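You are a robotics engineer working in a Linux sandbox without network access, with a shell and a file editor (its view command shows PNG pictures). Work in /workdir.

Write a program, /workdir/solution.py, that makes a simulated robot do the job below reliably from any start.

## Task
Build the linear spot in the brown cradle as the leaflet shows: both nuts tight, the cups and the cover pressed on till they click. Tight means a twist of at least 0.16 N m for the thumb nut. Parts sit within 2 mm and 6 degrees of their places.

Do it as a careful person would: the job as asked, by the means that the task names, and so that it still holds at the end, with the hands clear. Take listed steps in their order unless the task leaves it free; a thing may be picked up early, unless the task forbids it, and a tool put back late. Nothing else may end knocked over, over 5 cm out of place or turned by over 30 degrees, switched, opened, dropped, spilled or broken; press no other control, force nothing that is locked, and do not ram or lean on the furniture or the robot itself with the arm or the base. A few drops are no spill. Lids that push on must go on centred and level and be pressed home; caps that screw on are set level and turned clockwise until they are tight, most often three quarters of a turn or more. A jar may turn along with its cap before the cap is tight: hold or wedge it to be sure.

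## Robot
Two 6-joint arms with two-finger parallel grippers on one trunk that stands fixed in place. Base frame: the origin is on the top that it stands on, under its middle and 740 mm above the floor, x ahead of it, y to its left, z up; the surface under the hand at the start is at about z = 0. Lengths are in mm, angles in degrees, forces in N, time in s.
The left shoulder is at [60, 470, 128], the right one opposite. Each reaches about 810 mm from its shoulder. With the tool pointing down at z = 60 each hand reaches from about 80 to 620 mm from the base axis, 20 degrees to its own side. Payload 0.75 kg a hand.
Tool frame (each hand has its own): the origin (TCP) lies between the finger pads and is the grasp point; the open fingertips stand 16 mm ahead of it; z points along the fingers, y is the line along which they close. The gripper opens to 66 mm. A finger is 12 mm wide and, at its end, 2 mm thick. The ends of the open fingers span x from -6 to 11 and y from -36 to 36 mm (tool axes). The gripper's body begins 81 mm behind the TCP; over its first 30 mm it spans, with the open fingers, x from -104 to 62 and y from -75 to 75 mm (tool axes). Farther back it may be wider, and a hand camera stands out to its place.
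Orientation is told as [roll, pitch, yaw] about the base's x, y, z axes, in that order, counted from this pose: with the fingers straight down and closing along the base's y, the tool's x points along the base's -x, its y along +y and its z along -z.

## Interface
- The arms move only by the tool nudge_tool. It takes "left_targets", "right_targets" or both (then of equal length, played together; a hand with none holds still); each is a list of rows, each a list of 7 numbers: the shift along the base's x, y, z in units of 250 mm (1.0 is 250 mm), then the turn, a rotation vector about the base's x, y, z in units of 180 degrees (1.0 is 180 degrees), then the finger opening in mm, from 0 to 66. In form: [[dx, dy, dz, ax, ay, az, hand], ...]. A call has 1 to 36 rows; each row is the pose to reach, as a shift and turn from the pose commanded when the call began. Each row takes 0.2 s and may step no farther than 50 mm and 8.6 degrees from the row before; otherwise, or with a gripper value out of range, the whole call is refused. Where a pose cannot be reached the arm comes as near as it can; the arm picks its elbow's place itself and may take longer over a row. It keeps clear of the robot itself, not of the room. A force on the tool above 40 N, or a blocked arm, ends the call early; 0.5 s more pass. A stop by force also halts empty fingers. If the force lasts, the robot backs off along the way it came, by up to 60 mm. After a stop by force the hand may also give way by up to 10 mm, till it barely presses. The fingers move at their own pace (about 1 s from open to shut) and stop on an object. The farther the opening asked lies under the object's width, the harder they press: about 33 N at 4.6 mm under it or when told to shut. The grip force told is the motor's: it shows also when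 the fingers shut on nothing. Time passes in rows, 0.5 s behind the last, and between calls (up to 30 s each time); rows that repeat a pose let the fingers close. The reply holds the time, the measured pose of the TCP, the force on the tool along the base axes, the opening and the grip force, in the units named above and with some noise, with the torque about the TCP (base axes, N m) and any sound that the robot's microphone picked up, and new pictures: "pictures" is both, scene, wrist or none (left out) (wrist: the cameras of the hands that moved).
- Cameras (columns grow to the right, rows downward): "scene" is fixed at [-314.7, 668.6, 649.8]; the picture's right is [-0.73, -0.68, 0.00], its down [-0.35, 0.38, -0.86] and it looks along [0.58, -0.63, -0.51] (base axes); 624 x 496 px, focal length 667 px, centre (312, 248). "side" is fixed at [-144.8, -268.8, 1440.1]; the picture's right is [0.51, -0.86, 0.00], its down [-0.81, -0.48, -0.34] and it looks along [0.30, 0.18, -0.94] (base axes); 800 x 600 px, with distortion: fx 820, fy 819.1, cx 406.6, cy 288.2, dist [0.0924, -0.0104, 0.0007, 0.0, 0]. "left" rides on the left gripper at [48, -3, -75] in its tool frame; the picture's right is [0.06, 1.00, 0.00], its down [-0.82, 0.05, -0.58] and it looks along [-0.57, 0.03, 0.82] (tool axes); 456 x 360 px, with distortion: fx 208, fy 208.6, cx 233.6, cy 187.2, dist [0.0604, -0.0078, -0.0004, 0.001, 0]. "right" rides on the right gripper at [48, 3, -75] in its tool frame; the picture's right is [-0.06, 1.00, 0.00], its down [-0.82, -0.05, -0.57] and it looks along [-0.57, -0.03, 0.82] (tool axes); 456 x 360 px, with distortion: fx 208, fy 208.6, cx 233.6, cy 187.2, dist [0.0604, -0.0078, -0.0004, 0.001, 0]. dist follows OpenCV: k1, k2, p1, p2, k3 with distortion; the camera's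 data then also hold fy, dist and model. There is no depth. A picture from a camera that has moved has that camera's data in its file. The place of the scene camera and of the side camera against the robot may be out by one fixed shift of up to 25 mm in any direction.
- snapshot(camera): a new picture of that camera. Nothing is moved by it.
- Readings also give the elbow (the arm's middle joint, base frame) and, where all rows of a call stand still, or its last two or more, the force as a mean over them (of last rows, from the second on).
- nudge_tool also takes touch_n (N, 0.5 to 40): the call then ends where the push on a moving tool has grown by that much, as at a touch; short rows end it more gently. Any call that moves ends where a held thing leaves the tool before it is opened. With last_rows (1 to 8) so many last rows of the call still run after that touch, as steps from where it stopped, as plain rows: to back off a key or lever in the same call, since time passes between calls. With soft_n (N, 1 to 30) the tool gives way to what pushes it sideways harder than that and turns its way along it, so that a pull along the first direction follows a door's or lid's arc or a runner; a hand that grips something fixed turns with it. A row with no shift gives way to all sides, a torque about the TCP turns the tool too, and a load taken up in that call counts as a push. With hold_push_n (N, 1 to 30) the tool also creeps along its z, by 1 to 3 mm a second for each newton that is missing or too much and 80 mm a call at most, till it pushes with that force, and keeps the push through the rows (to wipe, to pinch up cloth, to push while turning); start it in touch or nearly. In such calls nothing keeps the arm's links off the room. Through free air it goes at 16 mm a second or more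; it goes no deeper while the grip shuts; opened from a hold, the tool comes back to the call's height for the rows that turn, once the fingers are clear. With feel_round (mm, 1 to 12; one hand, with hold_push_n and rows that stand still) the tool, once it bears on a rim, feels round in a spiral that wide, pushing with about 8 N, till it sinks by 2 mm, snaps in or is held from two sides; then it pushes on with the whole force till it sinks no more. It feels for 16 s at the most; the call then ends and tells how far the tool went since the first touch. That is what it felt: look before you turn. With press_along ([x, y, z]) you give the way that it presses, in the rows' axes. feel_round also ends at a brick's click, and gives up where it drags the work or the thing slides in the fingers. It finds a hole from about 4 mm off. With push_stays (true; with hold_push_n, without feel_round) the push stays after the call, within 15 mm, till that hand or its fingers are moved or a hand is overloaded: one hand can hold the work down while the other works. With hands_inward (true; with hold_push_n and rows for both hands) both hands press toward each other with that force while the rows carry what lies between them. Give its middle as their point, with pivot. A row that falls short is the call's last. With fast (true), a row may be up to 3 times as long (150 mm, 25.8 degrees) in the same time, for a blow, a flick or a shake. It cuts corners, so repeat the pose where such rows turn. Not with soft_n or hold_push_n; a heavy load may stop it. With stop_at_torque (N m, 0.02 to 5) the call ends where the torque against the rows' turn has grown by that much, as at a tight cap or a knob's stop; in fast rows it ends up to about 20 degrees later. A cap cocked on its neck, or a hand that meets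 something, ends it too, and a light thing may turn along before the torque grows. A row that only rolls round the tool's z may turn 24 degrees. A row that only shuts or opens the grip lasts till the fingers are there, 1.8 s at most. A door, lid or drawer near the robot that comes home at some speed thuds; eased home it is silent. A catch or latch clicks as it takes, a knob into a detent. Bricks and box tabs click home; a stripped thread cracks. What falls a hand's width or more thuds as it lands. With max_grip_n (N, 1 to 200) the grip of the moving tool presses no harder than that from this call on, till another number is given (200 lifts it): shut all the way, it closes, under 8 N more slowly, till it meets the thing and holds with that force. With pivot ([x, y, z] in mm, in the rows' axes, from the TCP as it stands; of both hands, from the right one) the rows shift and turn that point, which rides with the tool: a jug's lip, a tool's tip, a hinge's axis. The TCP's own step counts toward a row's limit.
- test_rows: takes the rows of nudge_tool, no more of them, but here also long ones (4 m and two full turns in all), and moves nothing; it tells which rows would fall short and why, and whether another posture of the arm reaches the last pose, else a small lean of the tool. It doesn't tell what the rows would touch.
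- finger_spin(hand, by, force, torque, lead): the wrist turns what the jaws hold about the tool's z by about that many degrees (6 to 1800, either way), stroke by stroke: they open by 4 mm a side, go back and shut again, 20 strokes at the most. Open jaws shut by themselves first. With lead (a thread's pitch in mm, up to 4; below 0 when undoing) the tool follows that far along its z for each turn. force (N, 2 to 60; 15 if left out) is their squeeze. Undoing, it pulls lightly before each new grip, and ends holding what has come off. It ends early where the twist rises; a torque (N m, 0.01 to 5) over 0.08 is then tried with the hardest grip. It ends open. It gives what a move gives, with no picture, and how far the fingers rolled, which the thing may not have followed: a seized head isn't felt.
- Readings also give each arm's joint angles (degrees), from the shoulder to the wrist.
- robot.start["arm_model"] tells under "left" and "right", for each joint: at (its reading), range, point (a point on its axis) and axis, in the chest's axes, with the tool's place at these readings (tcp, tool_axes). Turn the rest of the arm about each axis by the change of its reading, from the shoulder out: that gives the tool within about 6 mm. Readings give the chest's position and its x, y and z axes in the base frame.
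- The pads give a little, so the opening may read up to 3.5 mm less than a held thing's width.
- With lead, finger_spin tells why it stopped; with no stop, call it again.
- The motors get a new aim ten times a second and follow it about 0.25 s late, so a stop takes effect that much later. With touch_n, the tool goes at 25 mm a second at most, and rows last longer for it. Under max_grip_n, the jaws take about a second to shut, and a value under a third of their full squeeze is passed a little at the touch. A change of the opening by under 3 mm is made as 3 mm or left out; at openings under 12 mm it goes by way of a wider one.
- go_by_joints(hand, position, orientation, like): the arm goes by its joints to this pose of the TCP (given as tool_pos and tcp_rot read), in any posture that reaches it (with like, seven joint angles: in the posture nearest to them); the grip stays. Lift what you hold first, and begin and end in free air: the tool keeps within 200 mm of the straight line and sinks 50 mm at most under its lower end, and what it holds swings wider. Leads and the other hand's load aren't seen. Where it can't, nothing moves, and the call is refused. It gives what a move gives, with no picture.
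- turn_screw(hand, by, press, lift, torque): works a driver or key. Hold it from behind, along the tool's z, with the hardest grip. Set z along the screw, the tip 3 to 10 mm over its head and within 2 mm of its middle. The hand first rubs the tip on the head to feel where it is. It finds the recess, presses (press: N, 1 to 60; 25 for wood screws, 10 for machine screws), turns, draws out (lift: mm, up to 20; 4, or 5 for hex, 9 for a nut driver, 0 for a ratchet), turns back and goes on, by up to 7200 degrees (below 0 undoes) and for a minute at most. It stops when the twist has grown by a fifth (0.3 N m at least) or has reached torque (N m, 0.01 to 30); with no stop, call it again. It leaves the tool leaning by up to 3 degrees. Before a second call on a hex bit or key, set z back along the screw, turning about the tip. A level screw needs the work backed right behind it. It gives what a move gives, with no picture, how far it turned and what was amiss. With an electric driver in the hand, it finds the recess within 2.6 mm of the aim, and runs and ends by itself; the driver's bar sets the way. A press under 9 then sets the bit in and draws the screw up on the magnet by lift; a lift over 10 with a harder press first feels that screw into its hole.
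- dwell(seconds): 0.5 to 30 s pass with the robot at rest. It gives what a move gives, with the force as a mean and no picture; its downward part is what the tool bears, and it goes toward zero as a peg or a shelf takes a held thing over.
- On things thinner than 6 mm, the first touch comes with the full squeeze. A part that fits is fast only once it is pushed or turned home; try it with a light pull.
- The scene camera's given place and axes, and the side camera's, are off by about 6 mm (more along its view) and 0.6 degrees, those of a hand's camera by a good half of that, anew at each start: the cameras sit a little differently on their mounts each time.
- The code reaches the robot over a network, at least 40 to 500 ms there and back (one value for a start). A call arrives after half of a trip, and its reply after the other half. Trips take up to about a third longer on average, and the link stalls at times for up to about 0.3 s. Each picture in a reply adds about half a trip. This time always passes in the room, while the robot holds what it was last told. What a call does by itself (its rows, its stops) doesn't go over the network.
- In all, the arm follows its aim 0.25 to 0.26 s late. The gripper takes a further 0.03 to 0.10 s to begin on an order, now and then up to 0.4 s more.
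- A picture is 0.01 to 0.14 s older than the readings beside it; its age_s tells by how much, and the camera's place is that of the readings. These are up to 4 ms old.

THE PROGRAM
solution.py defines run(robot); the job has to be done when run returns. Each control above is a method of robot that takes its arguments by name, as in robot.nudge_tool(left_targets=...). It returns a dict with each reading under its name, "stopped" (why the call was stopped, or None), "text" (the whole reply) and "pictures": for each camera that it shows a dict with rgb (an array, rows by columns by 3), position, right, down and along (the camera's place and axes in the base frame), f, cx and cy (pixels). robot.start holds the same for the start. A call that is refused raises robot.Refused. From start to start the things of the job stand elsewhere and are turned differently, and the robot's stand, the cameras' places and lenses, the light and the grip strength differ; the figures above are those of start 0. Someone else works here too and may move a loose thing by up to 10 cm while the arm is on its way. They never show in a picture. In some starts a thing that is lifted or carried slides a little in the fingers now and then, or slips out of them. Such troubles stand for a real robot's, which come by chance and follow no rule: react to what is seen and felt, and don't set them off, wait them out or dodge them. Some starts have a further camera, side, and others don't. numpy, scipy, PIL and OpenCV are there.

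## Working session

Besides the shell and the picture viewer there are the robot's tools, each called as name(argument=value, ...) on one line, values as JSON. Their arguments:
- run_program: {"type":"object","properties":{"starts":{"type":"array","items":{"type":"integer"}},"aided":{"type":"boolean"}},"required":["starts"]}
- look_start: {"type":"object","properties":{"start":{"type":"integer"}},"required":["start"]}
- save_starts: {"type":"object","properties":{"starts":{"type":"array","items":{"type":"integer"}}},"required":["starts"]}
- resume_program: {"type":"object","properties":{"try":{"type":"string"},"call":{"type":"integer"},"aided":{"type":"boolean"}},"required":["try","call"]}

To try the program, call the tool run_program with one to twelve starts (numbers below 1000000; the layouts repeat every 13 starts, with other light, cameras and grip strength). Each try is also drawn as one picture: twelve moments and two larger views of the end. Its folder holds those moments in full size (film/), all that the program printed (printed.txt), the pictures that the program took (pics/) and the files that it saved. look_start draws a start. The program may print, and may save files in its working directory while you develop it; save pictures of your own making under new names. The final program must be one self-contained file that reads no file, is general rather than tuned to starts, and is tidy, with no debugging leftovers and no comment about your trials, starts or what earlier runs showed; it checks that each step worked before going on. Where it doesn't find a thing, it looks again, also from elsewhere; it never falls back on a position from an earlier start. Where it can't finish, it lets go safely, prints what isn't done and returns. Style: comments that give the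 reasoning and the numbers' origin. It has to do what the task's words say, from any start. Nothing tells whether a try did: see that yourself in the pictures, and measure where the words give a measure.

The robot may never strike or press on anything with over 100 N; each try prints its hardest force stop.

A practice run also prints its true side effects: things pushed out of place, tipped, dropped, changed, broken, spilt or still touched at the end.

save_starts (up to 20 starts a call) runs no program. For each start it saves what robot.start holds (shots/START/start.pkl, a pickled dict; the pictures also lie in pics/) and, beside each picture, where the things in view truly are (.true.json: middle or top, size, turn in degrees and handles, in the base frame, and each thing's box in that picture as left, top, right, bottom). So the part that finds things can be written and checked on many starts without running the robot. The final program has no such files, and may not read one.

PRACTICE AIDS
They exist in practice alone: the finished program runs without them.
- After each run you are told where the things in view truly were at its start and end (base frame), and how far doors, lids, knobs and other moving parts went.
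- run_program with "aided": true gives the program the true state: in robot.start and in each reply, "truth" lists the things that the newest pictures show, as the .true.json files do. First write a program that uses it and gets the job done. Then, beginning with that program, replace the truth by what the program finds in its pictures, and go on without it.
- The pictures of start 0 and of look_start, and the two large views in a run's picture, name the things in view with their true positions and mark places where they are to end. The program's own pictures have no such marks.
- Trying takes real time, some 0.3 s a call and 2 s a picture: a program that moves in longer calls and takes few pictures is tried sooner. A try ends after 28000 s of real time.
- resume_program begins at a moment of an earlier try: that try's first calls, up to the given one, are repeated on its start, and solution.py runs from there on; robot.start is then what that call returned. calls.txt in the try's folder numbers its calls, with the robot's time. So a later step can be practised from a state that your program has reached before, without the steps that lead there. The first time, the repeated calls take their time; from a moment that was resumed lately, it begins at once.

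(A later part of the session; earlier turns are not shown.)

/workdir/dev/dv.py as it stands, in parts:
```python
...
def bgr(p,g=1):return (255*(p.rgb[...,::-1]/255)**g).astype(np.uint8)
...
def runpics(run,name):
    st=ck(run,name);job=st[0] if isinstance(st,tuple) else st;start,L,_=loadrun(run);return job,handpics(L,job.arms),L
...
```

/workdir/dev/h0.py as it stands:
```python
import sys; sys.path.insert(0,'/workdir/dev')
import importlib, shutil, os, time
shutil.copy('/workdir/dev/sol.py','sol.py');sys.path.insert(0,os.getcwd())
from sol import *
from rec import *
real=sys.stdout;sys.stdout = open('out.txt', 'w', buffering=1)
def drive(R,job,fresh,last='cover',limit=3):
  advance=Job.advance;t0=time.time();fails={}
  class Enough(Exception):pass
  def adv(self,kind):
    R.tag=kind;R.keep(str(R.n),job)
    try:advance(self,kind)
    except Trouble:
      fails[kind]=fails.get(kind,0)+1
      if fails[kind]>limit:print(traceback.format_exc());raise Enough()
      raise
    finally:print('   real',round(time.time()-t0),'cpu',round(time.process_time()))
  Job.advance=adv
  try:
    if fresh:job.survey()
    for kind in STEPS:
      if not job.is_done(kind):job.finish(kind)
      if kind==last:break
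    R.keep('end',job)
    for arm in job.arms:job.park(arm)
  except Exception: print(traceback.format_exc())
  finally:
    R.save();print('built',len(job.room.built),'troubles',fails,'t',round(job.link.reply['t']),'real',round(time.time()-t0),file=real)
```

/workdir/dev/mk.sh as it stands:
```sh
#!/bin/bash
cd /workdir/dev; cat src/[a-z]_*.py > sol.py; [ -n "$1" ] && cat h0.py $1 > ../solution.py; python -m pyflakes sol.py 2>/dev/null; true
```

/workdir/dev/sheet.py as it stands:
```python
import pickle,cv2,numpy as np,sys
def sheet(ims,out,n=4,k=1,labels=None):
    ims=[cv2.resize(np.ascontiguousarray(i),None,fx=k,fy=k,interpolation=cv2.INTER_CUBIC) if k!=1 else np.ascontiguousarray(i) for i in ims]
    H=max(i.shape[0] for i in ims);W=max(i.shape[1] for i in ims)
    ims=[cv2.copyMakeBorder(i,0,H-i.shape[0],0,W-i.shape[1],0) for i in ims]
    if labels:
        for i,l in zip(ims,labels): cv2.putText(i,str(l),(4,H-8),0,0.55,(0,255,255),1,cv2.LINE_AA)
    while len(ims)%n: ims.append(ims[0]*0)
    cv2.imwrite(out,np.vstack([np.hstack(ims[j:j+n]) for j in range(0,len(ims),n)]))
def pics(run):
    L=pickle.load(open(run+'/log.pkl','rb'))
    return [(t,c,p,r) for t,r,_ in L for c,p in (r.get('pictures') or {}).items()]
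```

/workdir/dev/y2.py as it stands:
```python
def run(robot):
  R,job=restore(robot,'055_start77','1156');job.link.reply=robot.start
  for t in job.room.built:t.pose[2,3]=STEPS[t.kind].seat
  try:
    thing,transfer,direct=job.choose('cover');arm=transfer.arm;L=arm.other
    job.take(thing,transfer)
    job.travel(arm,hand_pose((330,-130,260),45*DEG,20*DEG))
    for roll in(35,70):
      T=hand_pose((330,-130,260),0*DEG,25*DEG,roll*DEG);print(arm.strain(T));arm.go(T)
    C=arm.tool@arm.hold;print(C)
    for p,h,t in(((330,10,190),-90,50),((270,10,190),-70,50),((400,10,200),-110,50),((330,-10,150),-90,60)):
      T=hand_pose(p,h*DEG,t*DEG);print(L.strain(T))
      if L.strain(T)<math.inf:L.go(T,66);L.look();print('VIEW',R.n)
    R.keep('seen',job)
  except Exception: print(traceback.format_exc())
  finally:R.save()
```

```bash
cd /workdir/dev; cat src/d_parts.py; cat src/h_plan.py
```

```text
# --------------------------------------------------------------------------------------
# The parts. Sizes were measured in close pictures. Each frame has its origin at the middle of
# the underside and its x along the part.
# --------------------------------------------------------------------------------------
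PLATE_TOP, CARRIER_TOP = 10.0, 54.0
LANDINGS = (0.0, PLATE_TOP, CARRIER_TOP)        # the heights at which a dropped part can come to rest


def plate_shape(top, foot):
    return Shape().box(-145, 145, -40, 50, 0, PLATE_TOP, 2.0, top=top, foot=foot, upright=0)


def with_stops(shape):
    def stop(half, inner, outer):
        block = Shape().line((-half, outer, 18), (half, outer, 18), (0, -6, 0), (0, 0, -8))
        for x in (-half, half):
            block.line((x, inner, 18), (x, outer, 18), (-x, 0, 0), (0, 0, -8))
        return block.solid(-half, half, inner, outer, PLATE_TOP, 18)

    for angle in (0, math.pi):
        shape.join(stop(14, 115.5, 121.5), turn('z', angle + math.pi / 2))
        for x in (-85, 85):
            shape.join(stop(12, 20.5, 26.5), turn('z', angle) @ shift(x))
    return shape


def with_letters(shape):
    """The straight strokes of the print on the plate."""
    for x in (69.02, 61.19, 57.78, 51.86, 48.40, 30.49, 9.18, -11.64, -48.02, -56.53, -64.35):
        for side in (-0.92, 0.92):
            shape.line((x + side, 37, PLATE_TOP), (x + side, 45.8, PLATE_TOP),
                       (-2 * side, 0, 0), (4 * side, 0, 0), weight=0.5)
    bars = {45.8: ((64, 70), (42.5, 49), (-54.3, -47.5), (-62.3, -56), (-70.2, -64)),
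            37.0: ((42.7, 49), (-15.5, -8), (-54, -47.5), (3.5, 9.5), (25, 31), (-32.5, -27))}
    for y, spans in bars.items():
        inward = 1.5 * np.sign(41.4 - y)
        for x0, x1 in spans:
            shape.line((x0, y, PLATE_TOP), (x1, y, PLATE_TOP), (0, inward, 0), (0, -3 * inward, 0))
    return shape


STUDS, CELLS, TABS = (-98, 98), (-64, -32, 0, 32, 64), (-127.2, 127.2)


def sink_shape():
    """The fins hide the foot's edge. The studs' tapered tips, the ledges and the tabs have little contrast."""
    shape = Shape().box(-113.3, 113.3, -17.55, 17.55, 0, 30, foot=0, upright=0.3)
    for stud, angle in zip(STUDS, (0, math.pi)):
        shape.post(stud, 0, 2.6, 30, 52.5, top=0, foot=0.2)
        end = Shape().box(110, 135.2, -11, 11, 11.5, 14.9, top=0.3, foot=0, upright=0)
        shape.join(end.box(126, 128.5, -5.8, 5.8, 14.9, 28.5, top=0.5, foot=0, upright=0.5), turn('z', angle))
    return shape


def drilled(shape, places, radius, height, weight=1.0):
    """The lower rim shows through a hole, which the solid would hide: only the upper one counts."""
    for x in places:
        shape.ring((x, 0, height), radius, 5, -height, 0, weight)
    return shape


def strip_shape():
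    shape = drilled(Shape().box(-110, 110, -15, 15, 0, 1.6, foot=0), STUDS, 3.75, 1.6)
    for x in CELLS:
        shape.outline_of(x - 4, x + 4, -4, 4, 2.4, -2, -0.8, 0, 0.3)
    return shape


def lens_shape():
    """A short cylinder on a tapered foot."""
    shape = Shape().post(0, 0, 10.3, 6, 15, 0.3, foot=0).ring((0, 0, 6), 10.4, -10.4, 9, 0.3, 0.5)
    shape.post(0, 0, 6.7, 0, 6, 0.3, top=0, foot=1, wall=0)
    shape.is_clear = True
    return shape


def cup_shape():
    """A tube whose wall is rounded off toward a thin rim."""
    shape = Shape().post(0, 0, 13.85, 0, 17.8, top=0).ring((0, 0, 20.4), 13.85, -1.8, -20, 2.6)
    return shape.post(0, 0, 12.1, 0, 20.4, top=0, foot=0, wall=0).ring((0, 0, 20.4), 12.1, 1.8, -20, 0, 0.5)


def clip_shape():
    """The frame is that of the orange body; the wire loop points along +x."""
    shape = Shape().box(-6.4, 6.4, -11, 11, 0, 16, 0.4)
    return shape.outline_of(-2.1, 2.1, -6.6, 6.6, 16, 4, -16).solid(6.4, 33, -7.5, 7.5, 1, 3)


SHAPES = {
    'cradle': with_letters(with_stops(plate_shape(0.15, 0))),      # the bevel blurs the outline
    'rails': Shape().box(229, 241, -62, 62, 0, 14).box(369, 381, -62, 62, 0, 14),    # in the cradle's frame
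    'leaflet': Shape().box(0, 2, -211, 211, 0, 298, top=0.5, foot=1.0, upright=1.0),
    'sink': sink_shape(),
    'bar': drilled(Shape().box(-110, 110, -15, 15, 0, 4), STUDS, 3.7, 4),
    'strip': strip_shape(),
    'carrier': drilled(drilled(Shape().box(-110, 110, -16, 16, 0, 8), STUDS, 3.5, 8), CELLS, 8.34, 8),
    'nut': drilled(Shape().post(0, 0, 11.0, 2.5, 14, top=0).ring((0, 0, 14), 10.5, -7, -2), [0], 3.25, 14),
    'lens': lens_shape(),
    'cup': cup_shape(),
    'clip': clip_shape(),
    'cover': drilled(Shape().box(-116.5, 116.5, -21.5, 21.5, 0, 38, 0.5), CELLS, 14.7, 38),
}
# A part that has fallen over also shows its underside.
FALLEN = {
    'sink': sink_shape().outline_of(-113.3, 113.3, -17.55, 17.55, 0, -35, 30),
    'nut': (Shape().post(0, 0, 11.3, 3.2, 13, top=0, foot=1).post(0, 0, 7.6, 0, 3.2, top=0, foot=0.3, wall=0)
            .ring((0, 0, 14), 10.5, -7, -2).ring((0, 0, 14), 3.25, 5, -14).ring((0, 0, 0), 3.2, 4, 14)),
    'cup': cup_shape().ring((0, 0, 0), 10.9, 2.9, 20),
}
# The leaflet is an A3 board; its frame lies in its lower edge, with z up its face and x behind it.
LEAFLET_LEAN, LEAFLET_FOOT = 30.3 * DEG, 4.4
SIZES = {'sink': (226, 36, 30), 'bar': (220, 30, 4), 'strip': (220, 30, 1.6), 'carrier': (220, 32, 8),
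         'nut': (22, 22, 14), 'lens': (20.6, 20.6, 15), 'cup': (27.6, 27.6, 20), 'clip': (12.8, 22, 16),
         'cover': (233, 43, 38), 'cradle': (290, 90, PLATE_TOP)}
COIL = 6.5              # by which a clip's spring stands out from its body, low down on the loop's side
ROUND, FLAT = ('nut', 'lens', 'cup'), ('bar', 'strip', 'carrier')
# Colour against the table's, in logarithms (brightness, red over green, green over blue): the
# mean and the spread. Metal and gloss vary much in brightness.
TINTS = {'cradle': ((-0.35, 0.40, 0.24), (0.35, 0.13, 0.13)), 'sink': ((0.0, 0.11, -0.09), (0.8, 0.11, 0.075)),
         'bar': ((0.05, 0.50, 0.44), (0.7, 0.2, 0.16)), 'strip': ((0.07, -0.50, 0.32), (0.5, 0.28, 0.2)),
         'carrier': ((0.65, 0.09, 0.02), (0.3, 0.12, 0.1)), 'nut': ((0.15, 0.30, 0.95), (0.8, 0.22, 0.4)),
         'lens': ((0.47, 0.06, -0.05), (0.25, 0.1, 0.08)), 'cup': ((-1.8, 0.04, 0.0), (1.2, 0.3, 0.3)),
         'clip': ((-0.05, 0.66, 0.38), (0.6, 0.25, 0.3)), 'cover': ((0.62, 0.08, -0.02), (0.35, 0.12, 0.1))}


def is_long(kind):
    return SIZES[kind][0] > 100


def rolled(kind, degrees):
    """A part's pose when it is turned about its length and touches the table, its middle over the origin."""
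    pose = turn('x', degrees * DEG) @ shift(0, 0, -SIZES[kind][2] / 2)
    return shift(0, 0, -carry(pose, FALLEN.get(kind, SHAPES[kind]).edges[:, :3])[:, 2].min()) @ pose


def lies_of(kind):
    """How a part can come to rest after a fall: upright, on its side or, if round, upside down.
    A lens can also lie on its taper."""
    if kind in ROUND:
        sides = [rolled(kind, lean) for lean in ((90, 59) if kind == 'lens' else (90,))]
        return [np.eye(4), rolled(kind, 180)] + [turn('z', yaw * DEG) @ lie for lie in sides for yaw in range(0, 360, 30)]
    return [np.eye(4)] + [turn('z', yaw) @ rolled(kind, 90) for yaw in (0, math.pi) if kind in ('sink', 'cover')]


class Thing:
    def __init__(self, kind, pose, score=1.0):
        self.kind, self.pose, self.score = kind, pose, score

    @property
    def has_fallen(self):
        return self.pose[2, 2] < 0.6

    @property
    def shape(self):
        return FALLEN[self.kind] if self.has_fallen and self.kind in FALLEN else SHAPES[self.kind]


def gather(things, weight=0.0):
    """Some things as one shape. The lenses' edges are too faint to count among the others."""
    shape = Shape()
    for thing in things:
        shape.join(thing.shape, thing.pose, weight * (not thing.shape.is_clear))
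    return shape


# --------------------------------------------------------------------------------------
# Planning: what stands in the way, and how to reach, see and carry things past it.
# --------------------------------------------------------------------------------------
TIP = np.array([2.5, 0.0, 17.0])        # the middle of the fingers' ends, in the tool's axes
# The mast, and each arm's foot plate and column, as the pictures show them.
COLUMN = Shape().post(60, 0, 100, 0, 22).post(60, 0, 80, 0, 200)
ROBOT = (Shape().post(0, 0, 52, 0, 45).post(0, 0, 36, 0, 100).post(-16, 0, 40, 0, 900)
         .join(COLUMN, shift(0, 470)).join(COLUMN, shift(0, -470)))
# The height of the fingertips over a part's underside. They stay above what it is set on.
GRIP_HEIGHTS = {'sink': 14, 'bar': 0.8, 'strip': 0.0, 'carrier': 2, 'nut': 2.5,
                'lens': 7.8, 'cup': 7, 'clip': 5, 'cover': 20}
GAPS = (9.0, 6.0, 3.5)                  # between an open finger and the part; the wider the safer


def outline_balls(kind):
    """Points on a part's hull, for its way past other things."""
    length, width, height = SIZES[kind]
    ends = {'sink': (-135, 135), 'clip': (-6.4, 33)}.get(kind, (-length / 2, length / 2))
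    along = np.linspace(*ends, 2 + int(length / 25))
    return np.array([(x, y, z, 0) for x in along for y in (-width / 2, width / 2) for z in (0, height)])


def turns_of(kind):
    """The turns that leave a part as it is."""
    step = 15 if kind in ROUND else 360 if kind == 'clip' else 180
    return np.array([turn('z', angle * DEG) for angle in range(0, 360, step)])


def alike(tool, other):
    """Compared at a point high up and off the axis, two tool poses agree in place, lean and roll."""
    return math.dist(carry(tool, (20, 0, -100)), carry(other, (20, 0, -100))) < 12


def grasps_of(thing, to_fit):
    """Tool poses in the part's frame, each with a cost. The pads stay upright; the tool leans only
    along them. Its tip's edge is level at 5 degrees. A nut to be fitted has to be on the roll axis.
    As a last resort a clip is fetched by its back and its coil; at its place there is no room for that."""
    kind, height = thing.kind, GRIP_HEIGHTS[thing.kind]
    if kind == 'nut' and to_fit:
        return [(0.0, hand_pose((0, 0, height + TIP[2]), 0.0))]
    if kind in ('bar', 'strip') and thing.pose[2, 3] > 5:
        height = -2.0
    # Cost, place along the part, height and heading. Off its middle, a heavy part turns between the pads.
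    spots = [(0, 0, height, 0)]
    if is_long(kind):
        spots += [((x / (12 if kind in ('sink', 'bar') else 20)) ** 2, x, height, 0) for x in (-15, 15, -30, 30)]
    if kind == 'clip':
        spots += [(0, 0, height, 180)] + ([] if to_fit else [(5, COIL / 2, 3, 90), (5, COIL / 2, 3, 270)])
    return [(cost + abs(tilt - 5) / 12,
             hand_pose((x, 0, z + 0.07 * abs(tilt - 5)), heading * DEG, tilt * DEG) @ shift(-TIP))
            for tilt in (-19, -11, -3, 5, 13, 21, 29) for cost, x, z, heading in spots]


# One arm's way to take a part from one pose to another without letting go. `gap` is the room
# between each open finger and the part.
Transfer = collections.namedtuple('Transfer', 'cost arm grasp source goal gap')


class Room:
    def __init__(self, arms):
        self.arms = arms
        self.fixed, self.built, self.loose = [], [], []
        self.set_on = []                # parts at their places that are not yet fast or checked
        self.failed = []                # tool poses at which a part could not be taken

    def things(self, without=None):
        return [thing for thing in self.fixed + self.built + self.set_on + self.loose if thing is not without]

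    def solids(self, without=None):
        shape = gather(self.things(without)).join(ROBOT, weight=0)
        for cradle in self.fixed[:1]:
            shape.join(Shape().solid(-145, 145, -40, 50, 0, PLATE_TOP), cradle.pose, 0)
        return shape

    @staticmethod
    def clearance(solids, poses, balls, others=None):
        """For each tool pose, the least gap from its balls to the solids and to the other balls."""
        poses = np.array(poses)
        centres = np.einsum('nij,mj->nmi', poses[:, :3, :3], balls[:, :3]) + poses[:, None, :3, 3]
        gaps = solids.distance(centres)
        for *centre, radius in () if others is None else others:
            gaps = np.minimum(gaps, np.linalg.norm(centres - centre, axis=2) - radius - 15)
        return (gaps - balls[:, 3]).min(1)

    @staticmethod
    def balls_of(arm):
        frames = arm.chain(arm.angles)
        balls = hand_balls(arm.opening) if arm.held is None else np.vstack([hand_balls(arm.width), arm.held_balls()])
        return np.vstack([moved(frames[-1], balls), arm_balls(frames)[3:]])

    def best_poses(self, arm, thing, grasps, poses, gaps, rise):
        """For each grasp, the cheapest of some poses of the part: cost, pose, finger gap."""
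        solids = self.solids(thing)
        options = list(itertools.product(range(len(grasps)), poses))
        strains = [max(arm.strain(shift(0, 0, z) @ at @ grasps[index][1], 2) for z in (0, rise))
                   for index, at in options]
        options = [(strain, *option) for strain, option in zip(strains, options) if strain < math.inf]
        best = [(math.inf, None, 0)] * len(grasps)
        for gap in gaps if options else ():
            tools = [at @ grasps[index][1] for _, index, at in options]
            balls = hand_balls(SIZES[thing.kind][1] + 2 * gap)
            fingers = self.clearance(solids, tools, balls[balls[:, 3] == 0])
            body = self.clearance(solids, tools, balls[balls[:, 3] > 0])
            for (strain, index, at), tool, finger, bulk in zip(options, tools, fingers, body):
                cost = strain + (gaps[0] - gap) / 3 + max(0, 7 - finger) ** 2 / 10 + max(0, 25 - bulk) ** 2 / 50
                cost += 2 * sum(alike(tool, other) for other in self.failed)
                if finger > -1.0 and bulk > 6 and cost < best[index][0]:
                    best[index] = (cost, at, gap)
        return best

    def transfers(self, things, goals, rise, to_fit=True):
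        """The cheapest direct transfer, or None, for each part (rows) and goal (columns)."""
        table, turns = [[None] * len(goals) for _ in things], turns_of(things[0].kind)
        for arm in self.arms:
            grasps = grasps_of(things[0], to_fit)
            places = [self.best_poses(arm, things[0], grasps, goal @ turns, (3.0,), rise) for goal in goals]
            for row, thing in zip(table, things):
                picks = self.best_poses(arm, thing, grasps, thing.pose @ turns, GAPS, APPROACH)
                for column, place in enumerate(places):
                    for (extra, grasp), (pick_cost, source, gap), (cost, goal, _) in zip(grasps, picks, place):
                        cost = extra + pick_cost + 1.5 * cost
                        if cost < (row[column].cost if row[column] else math.inf):
                            row[column] = Transfer(cost, arm, grasp, source, goal, gap)
        return table

    def free_spots(self, thing, near=None):
        """Poses on the table with room round the part, at the eight places, 40 mm or more apart,
        that both arms reach best, or that lie nearest to a point."""
        points = [arm.shoulder for arm in self.arms] if near is None else [near]
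        yaws = (0,) if thing.kind in ROUND else range(0, 360, 45)
        spots = [lying(x, y, yaw * DEG) for x in range(100, 480, 15) for y in range(-450, 451, 15) for yaw in yaws]
        gaps = self.clearance(self.solids(thing), spots, outline_balls(thing.kind))
        costs = [max(math.dist(spot[:2, 3], point[:2]) for point in points) + 6 * max(0, 35 - gap)
                 for spot, gap in zip(spots, gaps)]
        spots, places = [spots[index] for index in np.argsort(costs) if gaps[index] > 15], []
        for spot in spots:
            if len(places) < 8 and all(math.dist(spot[:2, 3], place) > 40 for place in places):
                places.append(tuple(spot[:2, 3]))
        if not places:
            raise Trouble('no free place for the ' + thing.kind)
        return [spot for spot in spots if tuple(spot[:2, 3]) in places]

    def detour(self, thing, goal, rise):
        """A transfer to a place on the table from which a direct one is possible. Its cost is that of both."""
        spots = self.free_spots(thing)
        there = self.transfers([thing], spots, APPROACH, False)[0]
        onward = [row[0] for row in self.transfers([Thing(thing.kind, spot) for spot in spots], [goal], rise)]
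        both = [first._replace(cost=first.cost + second.cost)
                for first, second in zip(there, onward) if first and second]
        return min(both, key=lambda transfer: transfer.cost, default=None)

    def righting(self, thing, swing):
        """A transfer that turns a fallen part by so many degrees, from where it drops onto its next
        face. A round one turns about the pads' axis, with the tool leaning by 48 degrees at one end:
        farther, the gripper's body would touch the table. For a long one the hand leans sideways."""
        kind, (_, width, height) = thing.kind, SIZES[thing.kind]
        lean = math.acos(np.clip(thing.pose[2, 2], -1, 1)) / DEG
        swing = min(swing, lean - 10)
        lie, leaning = rolled(kind, lean), rolled(kind, lean - swing)
        if kind in ROUND:
            tools = [hand_pose(carry(lie, (0, 0, 0.6 * height)), heading * DEG, tilt * DEG) @ shift(UP * 2 - TIP)
                     for heading, tilt in ((90, 48), (-90, 48 - swing))]
        else:
            tools = [hand_pose((0, 0, width - 10), heading * DEG, 5 * DEG) @ shift(-TIP) for heading in (0, 180)]
        grasps = [(0.0, inverse(lie) @ tool) for tool in tools]
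        sources = thing.pose @ turns_of(kind) if lean > 135 else [thing.pose]
        spots = self.free_spots(thing, thing.pose[:3, 3]) + self.free_spots(thing)
        goals = [spot @ spin @ leaning for spot in spots for spin in turns_of(kind)]
        options = [Transfer(pick_cost + cost, arm, grasp, source, goal, gap) for arm in self.arms
                   for (_, grasp), (pick_cost, source, gap), (cost, goal, _)
                   in zip(grasps, self.best_poses(arm, thing, grasps, sources, GAPS, APPROACH),
                          self.best_poses(arm, thing, grasps, goals, (3.0,), APPROACH))]
        best = min(options, key=lambda transfer: transfer.cost)
        return best if best.cost < math.inf else None

    def route(self, arm, goal, opening):
        """Poses from where the hand is to a goal: up, across and down. The way is as low as the
        things allow, so that what slips out does not fall far, but it clears a loose part that
        was moved unseen."""
        balls = hand_balls(max(opening, arm.width))
        if arm.held is not None:
            balls = np.vstack([hand_balls(arm.width), arm.held_balls()])
        solids, others, start = self.solids(arm.held), self.balls_of(arm.other), arm.tool
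        ends = self.clearance(solids, [start, goal], balls, others)
        depth = start[2, 3] - moved(start, balls)[:, 2].min()
        best = (-math.inf, None)
        for height in (45, 70, 95, 125, 160, 200):
            up, over = arm.raised(start, height + depth), arm.raised(goal, height + depth)
            middle = (arm.polar(up) + arm.polar(over)) / 2
            for radius in (None, 400, 300):
                bend = [] if radius is None else [arm.from_polar(np.r_[middle[0], radius, middle[2:]])]
                stops = [up, *bend, over]
                across = [pose for a, b in zip(stops, stops[1:]) for pose in arm.path(b, a, 12)]
                legs = (arm.path(up, start, 12), across, arm.path(goal, over, 12))
                if any(arm.strain(pose, -3) == math.inf for leg in legs for pose in leg[::2]):
                    continue
                needed = (min(10, ends[0] - 2), min(10, ends.max()), min(10, ends[1] - 2))
                margin = min(self.clearance(solids, leg, balls, others).min() - need for leg, need in zip(legs, needed))
                if margin > best[0]:
                    stops = [start, *stops, goal]
                    best = (margin, [pose for a, b in zip(stops, stops[1:]) if np.abs(a - b).max() > 0.01
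                                     for pose in arm.path(b, a)])
                if margin >= 0:
                    return best[1]
        if best[0] < -6:
            raise Trouble('no free way for the %s arm' % arm.side)
        return best[1]

    def viewpoint(self, arm, target, ways, distance, others=None, seed=0):
        """A tool pose from which the camera sees a point, clear of its own fingers and the other
        hand, as nearly as can be from one of the given directions and at the given distance."""
        others = self.balls_of(arm.other) if others is None else others
        random, options = np.random.default_rng(seed), []
        for _ in range(2500):
            way = unit(ways[random.integers(len(ways))])
            toward = unit(way + random.normal(0, 0.25, 3))
            away = distance * random.uniform(0.9, 1.5)
            tilt, swing = random.uniform(-15, 45) * DEG, random.uniform(-math.pi, math.pi)
            tool = hand_pose((0, 0, 0), swing, tilt)
            camera = tool @ arm.camera_on_tool()
            x, y, z = -toward @ camera[:3, :3]
            # The part of the picture above the fingers, with a margin for the target's size.
            if z > 0 and abs(x / z) < 0.6 and -0.6 < y / z < -0.28:
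                tool[:3, 3] = target + toward * away - camera[:3, 3]
                sight = target + toward * np.linspace(25, away, 12)[:, None]
                hidden = (np.linalg.norm(sight[:, None] - others[:, :3], axis=2) < others[:, 3] + 6).any()
                cost = arm.strain(tool, 3) / 3 + 12 * (1 - way @ toward) + 4 * (away / distance - 1) + abs(x / z)
                if tool[2, 3] > 62 and cost < math.inf and not hidden:
                    options.append((cost, tool))
        options.sort(key=lambda option: option[0])
        gaps = self.clearance(self.solids(), [tool for _, tool in options], hand_balls(66), others) if options else ()
        return next((tool for (_, tool), gap in zip(options, gaps) if gap > 14), None)
```

```bash
cd /workdir/dev; ./mk.sh y2.py; cat t49.py; cat t53.py
```

```text
from dv import *
run,name=sys.argv[1:3];calls=list(map(int,sys.argv[3:]))
job,V,L=runpics(run,name);G=job.places('cover')[0];print(G[:3,3],yaw_of(G)/DEG);ims=[]
for p in V:
    if p.call in calls:
        im=cv2.resize(bgr(p,.7),None,fx=1.45,fy=1.45,interpolation=cv2.INTER_CUBIC)[::-1,::-1].copy();cv2.putText(im,'%d %s'%(p.call,p.arm.side),(3,14),0,.5,(0,255,255));ims.append(im)
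while len(ims)%2:ims.append(ims[0]*0)
cv2.imwrite('v/a.png',np.vstack([np.hstack(ims[i:i+2]) for i in range(0,len(ims),2)]));print([p.call for p in V if p.call>calls[0]-60][:50])
from dv import *
run,name,side,a,b=sys.argv[1],sys.argv[2],sys.argv[3],int(sys.argv[4]),int(sys.argv[5])
job=ck(run,name);start,L,_=loadrun(run);G=job.places('cover')[0];arm=[x for x in job.arms if x.side==side][0];first=None
for i in range(a-1,b):
    r=L[i][3]
    if side+'_joint angles' not in r:continue
    q=arm.read_angles(r);T=arm.chain(q)[-1]
    if first is None:first=q
    print(i+1,len(L[i][2].get(side+'_targets',[])),carry(inverse(G),carry(T,TIP)),(q-first)/DEG,r[side+'_wrist_force'])
```

resume_program(try="055_start77", call=1156)

```text
start 77: the program ran to its end; ended at 3173 s after 27 calls; force stops 0; side effects: ls cover is still touched; picture: runs/059_start77/film.png
truly, at the start (base frame, mm): heat sink middle [215.0, 444.0, 27.0], turned 71.0 degrees; copper bar middle [334.0, 358.0, 16.0], turned -95.0 degrees; led strip middle [407.0, 367.0, 15.0], turned -86.0 degrees; lens carrier middle [573.0, 397.0, 4.0], turned 178.0 degrees; spring clip middle [197.0, -359.0, 8.0], turned 12.0 degrees; spring clip middle [279.0, -480.0, 8.0], turned 129.0 degrees; cell lens middle [211.0, 188.0, 8.0], turned -48.0 degrees; cell lens middle [518.0, 80.0, 8.0], turned -157.0 degrees; cell lens middle [446.0, -41.0, 8.0], turned 111.0 degrees; cell lens middle [159.0, 96.0, 8.0], turned 125.0 degrees; cell lens middle [263.0, -2.0, 8.0], turned -92.0 degrees; thumb nut middle [326.0, -254.0, 7.0], turned 56.0 degrees; thumb nut middle [446.0, 141.0, 7.0], turned 119.0 degrees; glare cup middle [338.0, -310.0, 10.0], turned 16.0 degrees; glare cup middle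 [447.0, 44.0, 10.0], turned -126.0 degrees; glare cup middle [275.0, -85.0, 10.0], turned 83.0 degrees
truly, at the end (base frame, mm): heat sink middle [380.0, 40.0, 37.0], turned 90.0 degrees; copper bar middle [381.0, 40.0, 42.0], turned -90.0 degrees; led strip middle [380.0, 41.0, 45.0], turned -90.0 degrees; lens carrier middle [380.0, 39.0, 50.0], turned 90.0 degrees; spring clip middle [381.0, 181.0, 33.0], turned 90.0 degrees; spring clip middle [380.0, -100.0, 33.0], turned -90.0 degrees; thumb nut middle [380.0, -58.0, 61.0], turned 145.0 degrees; thumb nut middle [381.0, 138.0, 61.0], turned -4.0 degrees; glare cup middle [380.0, 7.0, 64.0], turned 30.0 degrees; glare cup middle [380.0, 71.0, 64.0], turned 144.0 degrees; glare cup middle [380.0, 103.0, 64.0], turned 77.0 degrees; glare cup middle [380.0, -25.0, 64.0], turned -176.0 degrees; glare cup middle [380.0, 39.0, 64.0], turned -49.0 degrees; spot cover middle [322.0, -115.0, 252.0], turned -153.0 degrees; linear spot leaflet middle [686.0, 48.0, 133.0], turned -87.0 degrees
```

```bash
cd /workdir/dev; tail -30 ../runs/059_start77/out.txt
```

```text
  refit cover [-0.29 -0.31  1.03 -0.09  0.03 -0.05] 0.98 265
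  refit cover [ 0.16 -0.21  0.02  0.08  0.02  0.03] 1.0 277
  at grasp [ 0.22  1.43 -0.13 -0.1   0.5   0.31]
  in hand [-0.16  1.63  0.14 -0.26  0.03 -0.02] 0.99 259 42.2
  in hand [-0.06 -0.01  0.04 -0.02  0.01 -0.02] 0.96 259 42.2
0.0
0.2171635363767807
[[  0.86  -0.4    0.31 322.25]
 [  0.46   0.34  -0.82 -94.79]
 [  0.22   0.85   0.48 242.54]
 [  0.     0.     0.     1.  ]]
0.0
VIEW 1177
0.42439549907557206
VIEW 1179
0.009236671796944448
VIEW 1181
0.30736658336721573
VIEW 1183
CHECKPOINT seen 1183
```

```bash
cd /workdir/dev; python t49.py 059_start77 seen 1177 1179 1181 1183
```

```text
[386.38  45.62  36.3 ] 90.40952147145708
[1159, 1162, 1170, 1172, 1177, 1179, 1181, 1183]
```

View /workdir/dev/v/a.png

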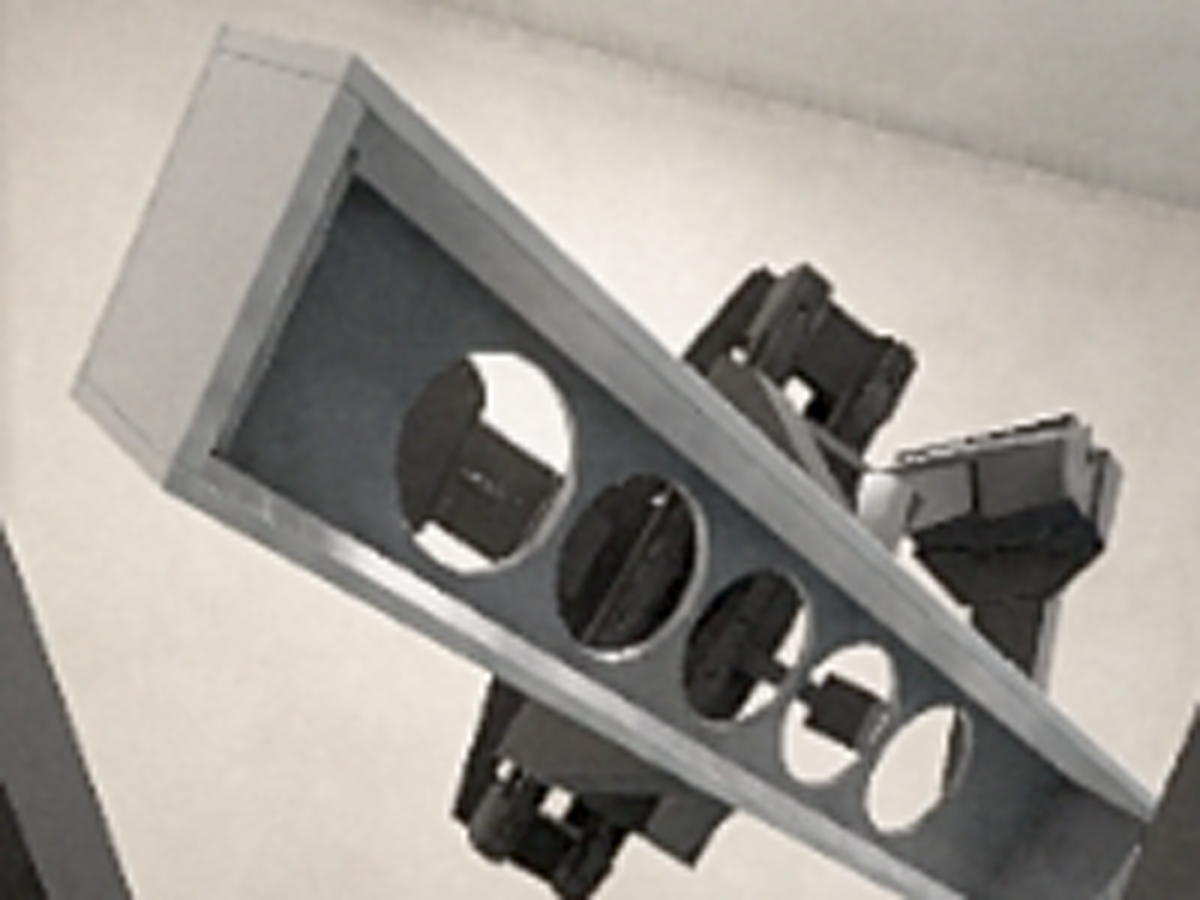

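```bash
cd /workdir/dev; cat > t55.py <<'E'
from dv import *
job,V,L=runpics('059_start77','seen')
ims=[]
for p in V:
    if p.call==1181:
        im=bgr(p,.7)[::-1,::-1].copy(); ims.append(cv2.resize(im[0:150,120:320],None,fx=6,fy=6,interpolation=cv2.INTER_CUBIC))
cv2.imwrite('v/a.png',np.vstack(ims))
E
python t55.py
```

```text
(no output)
```

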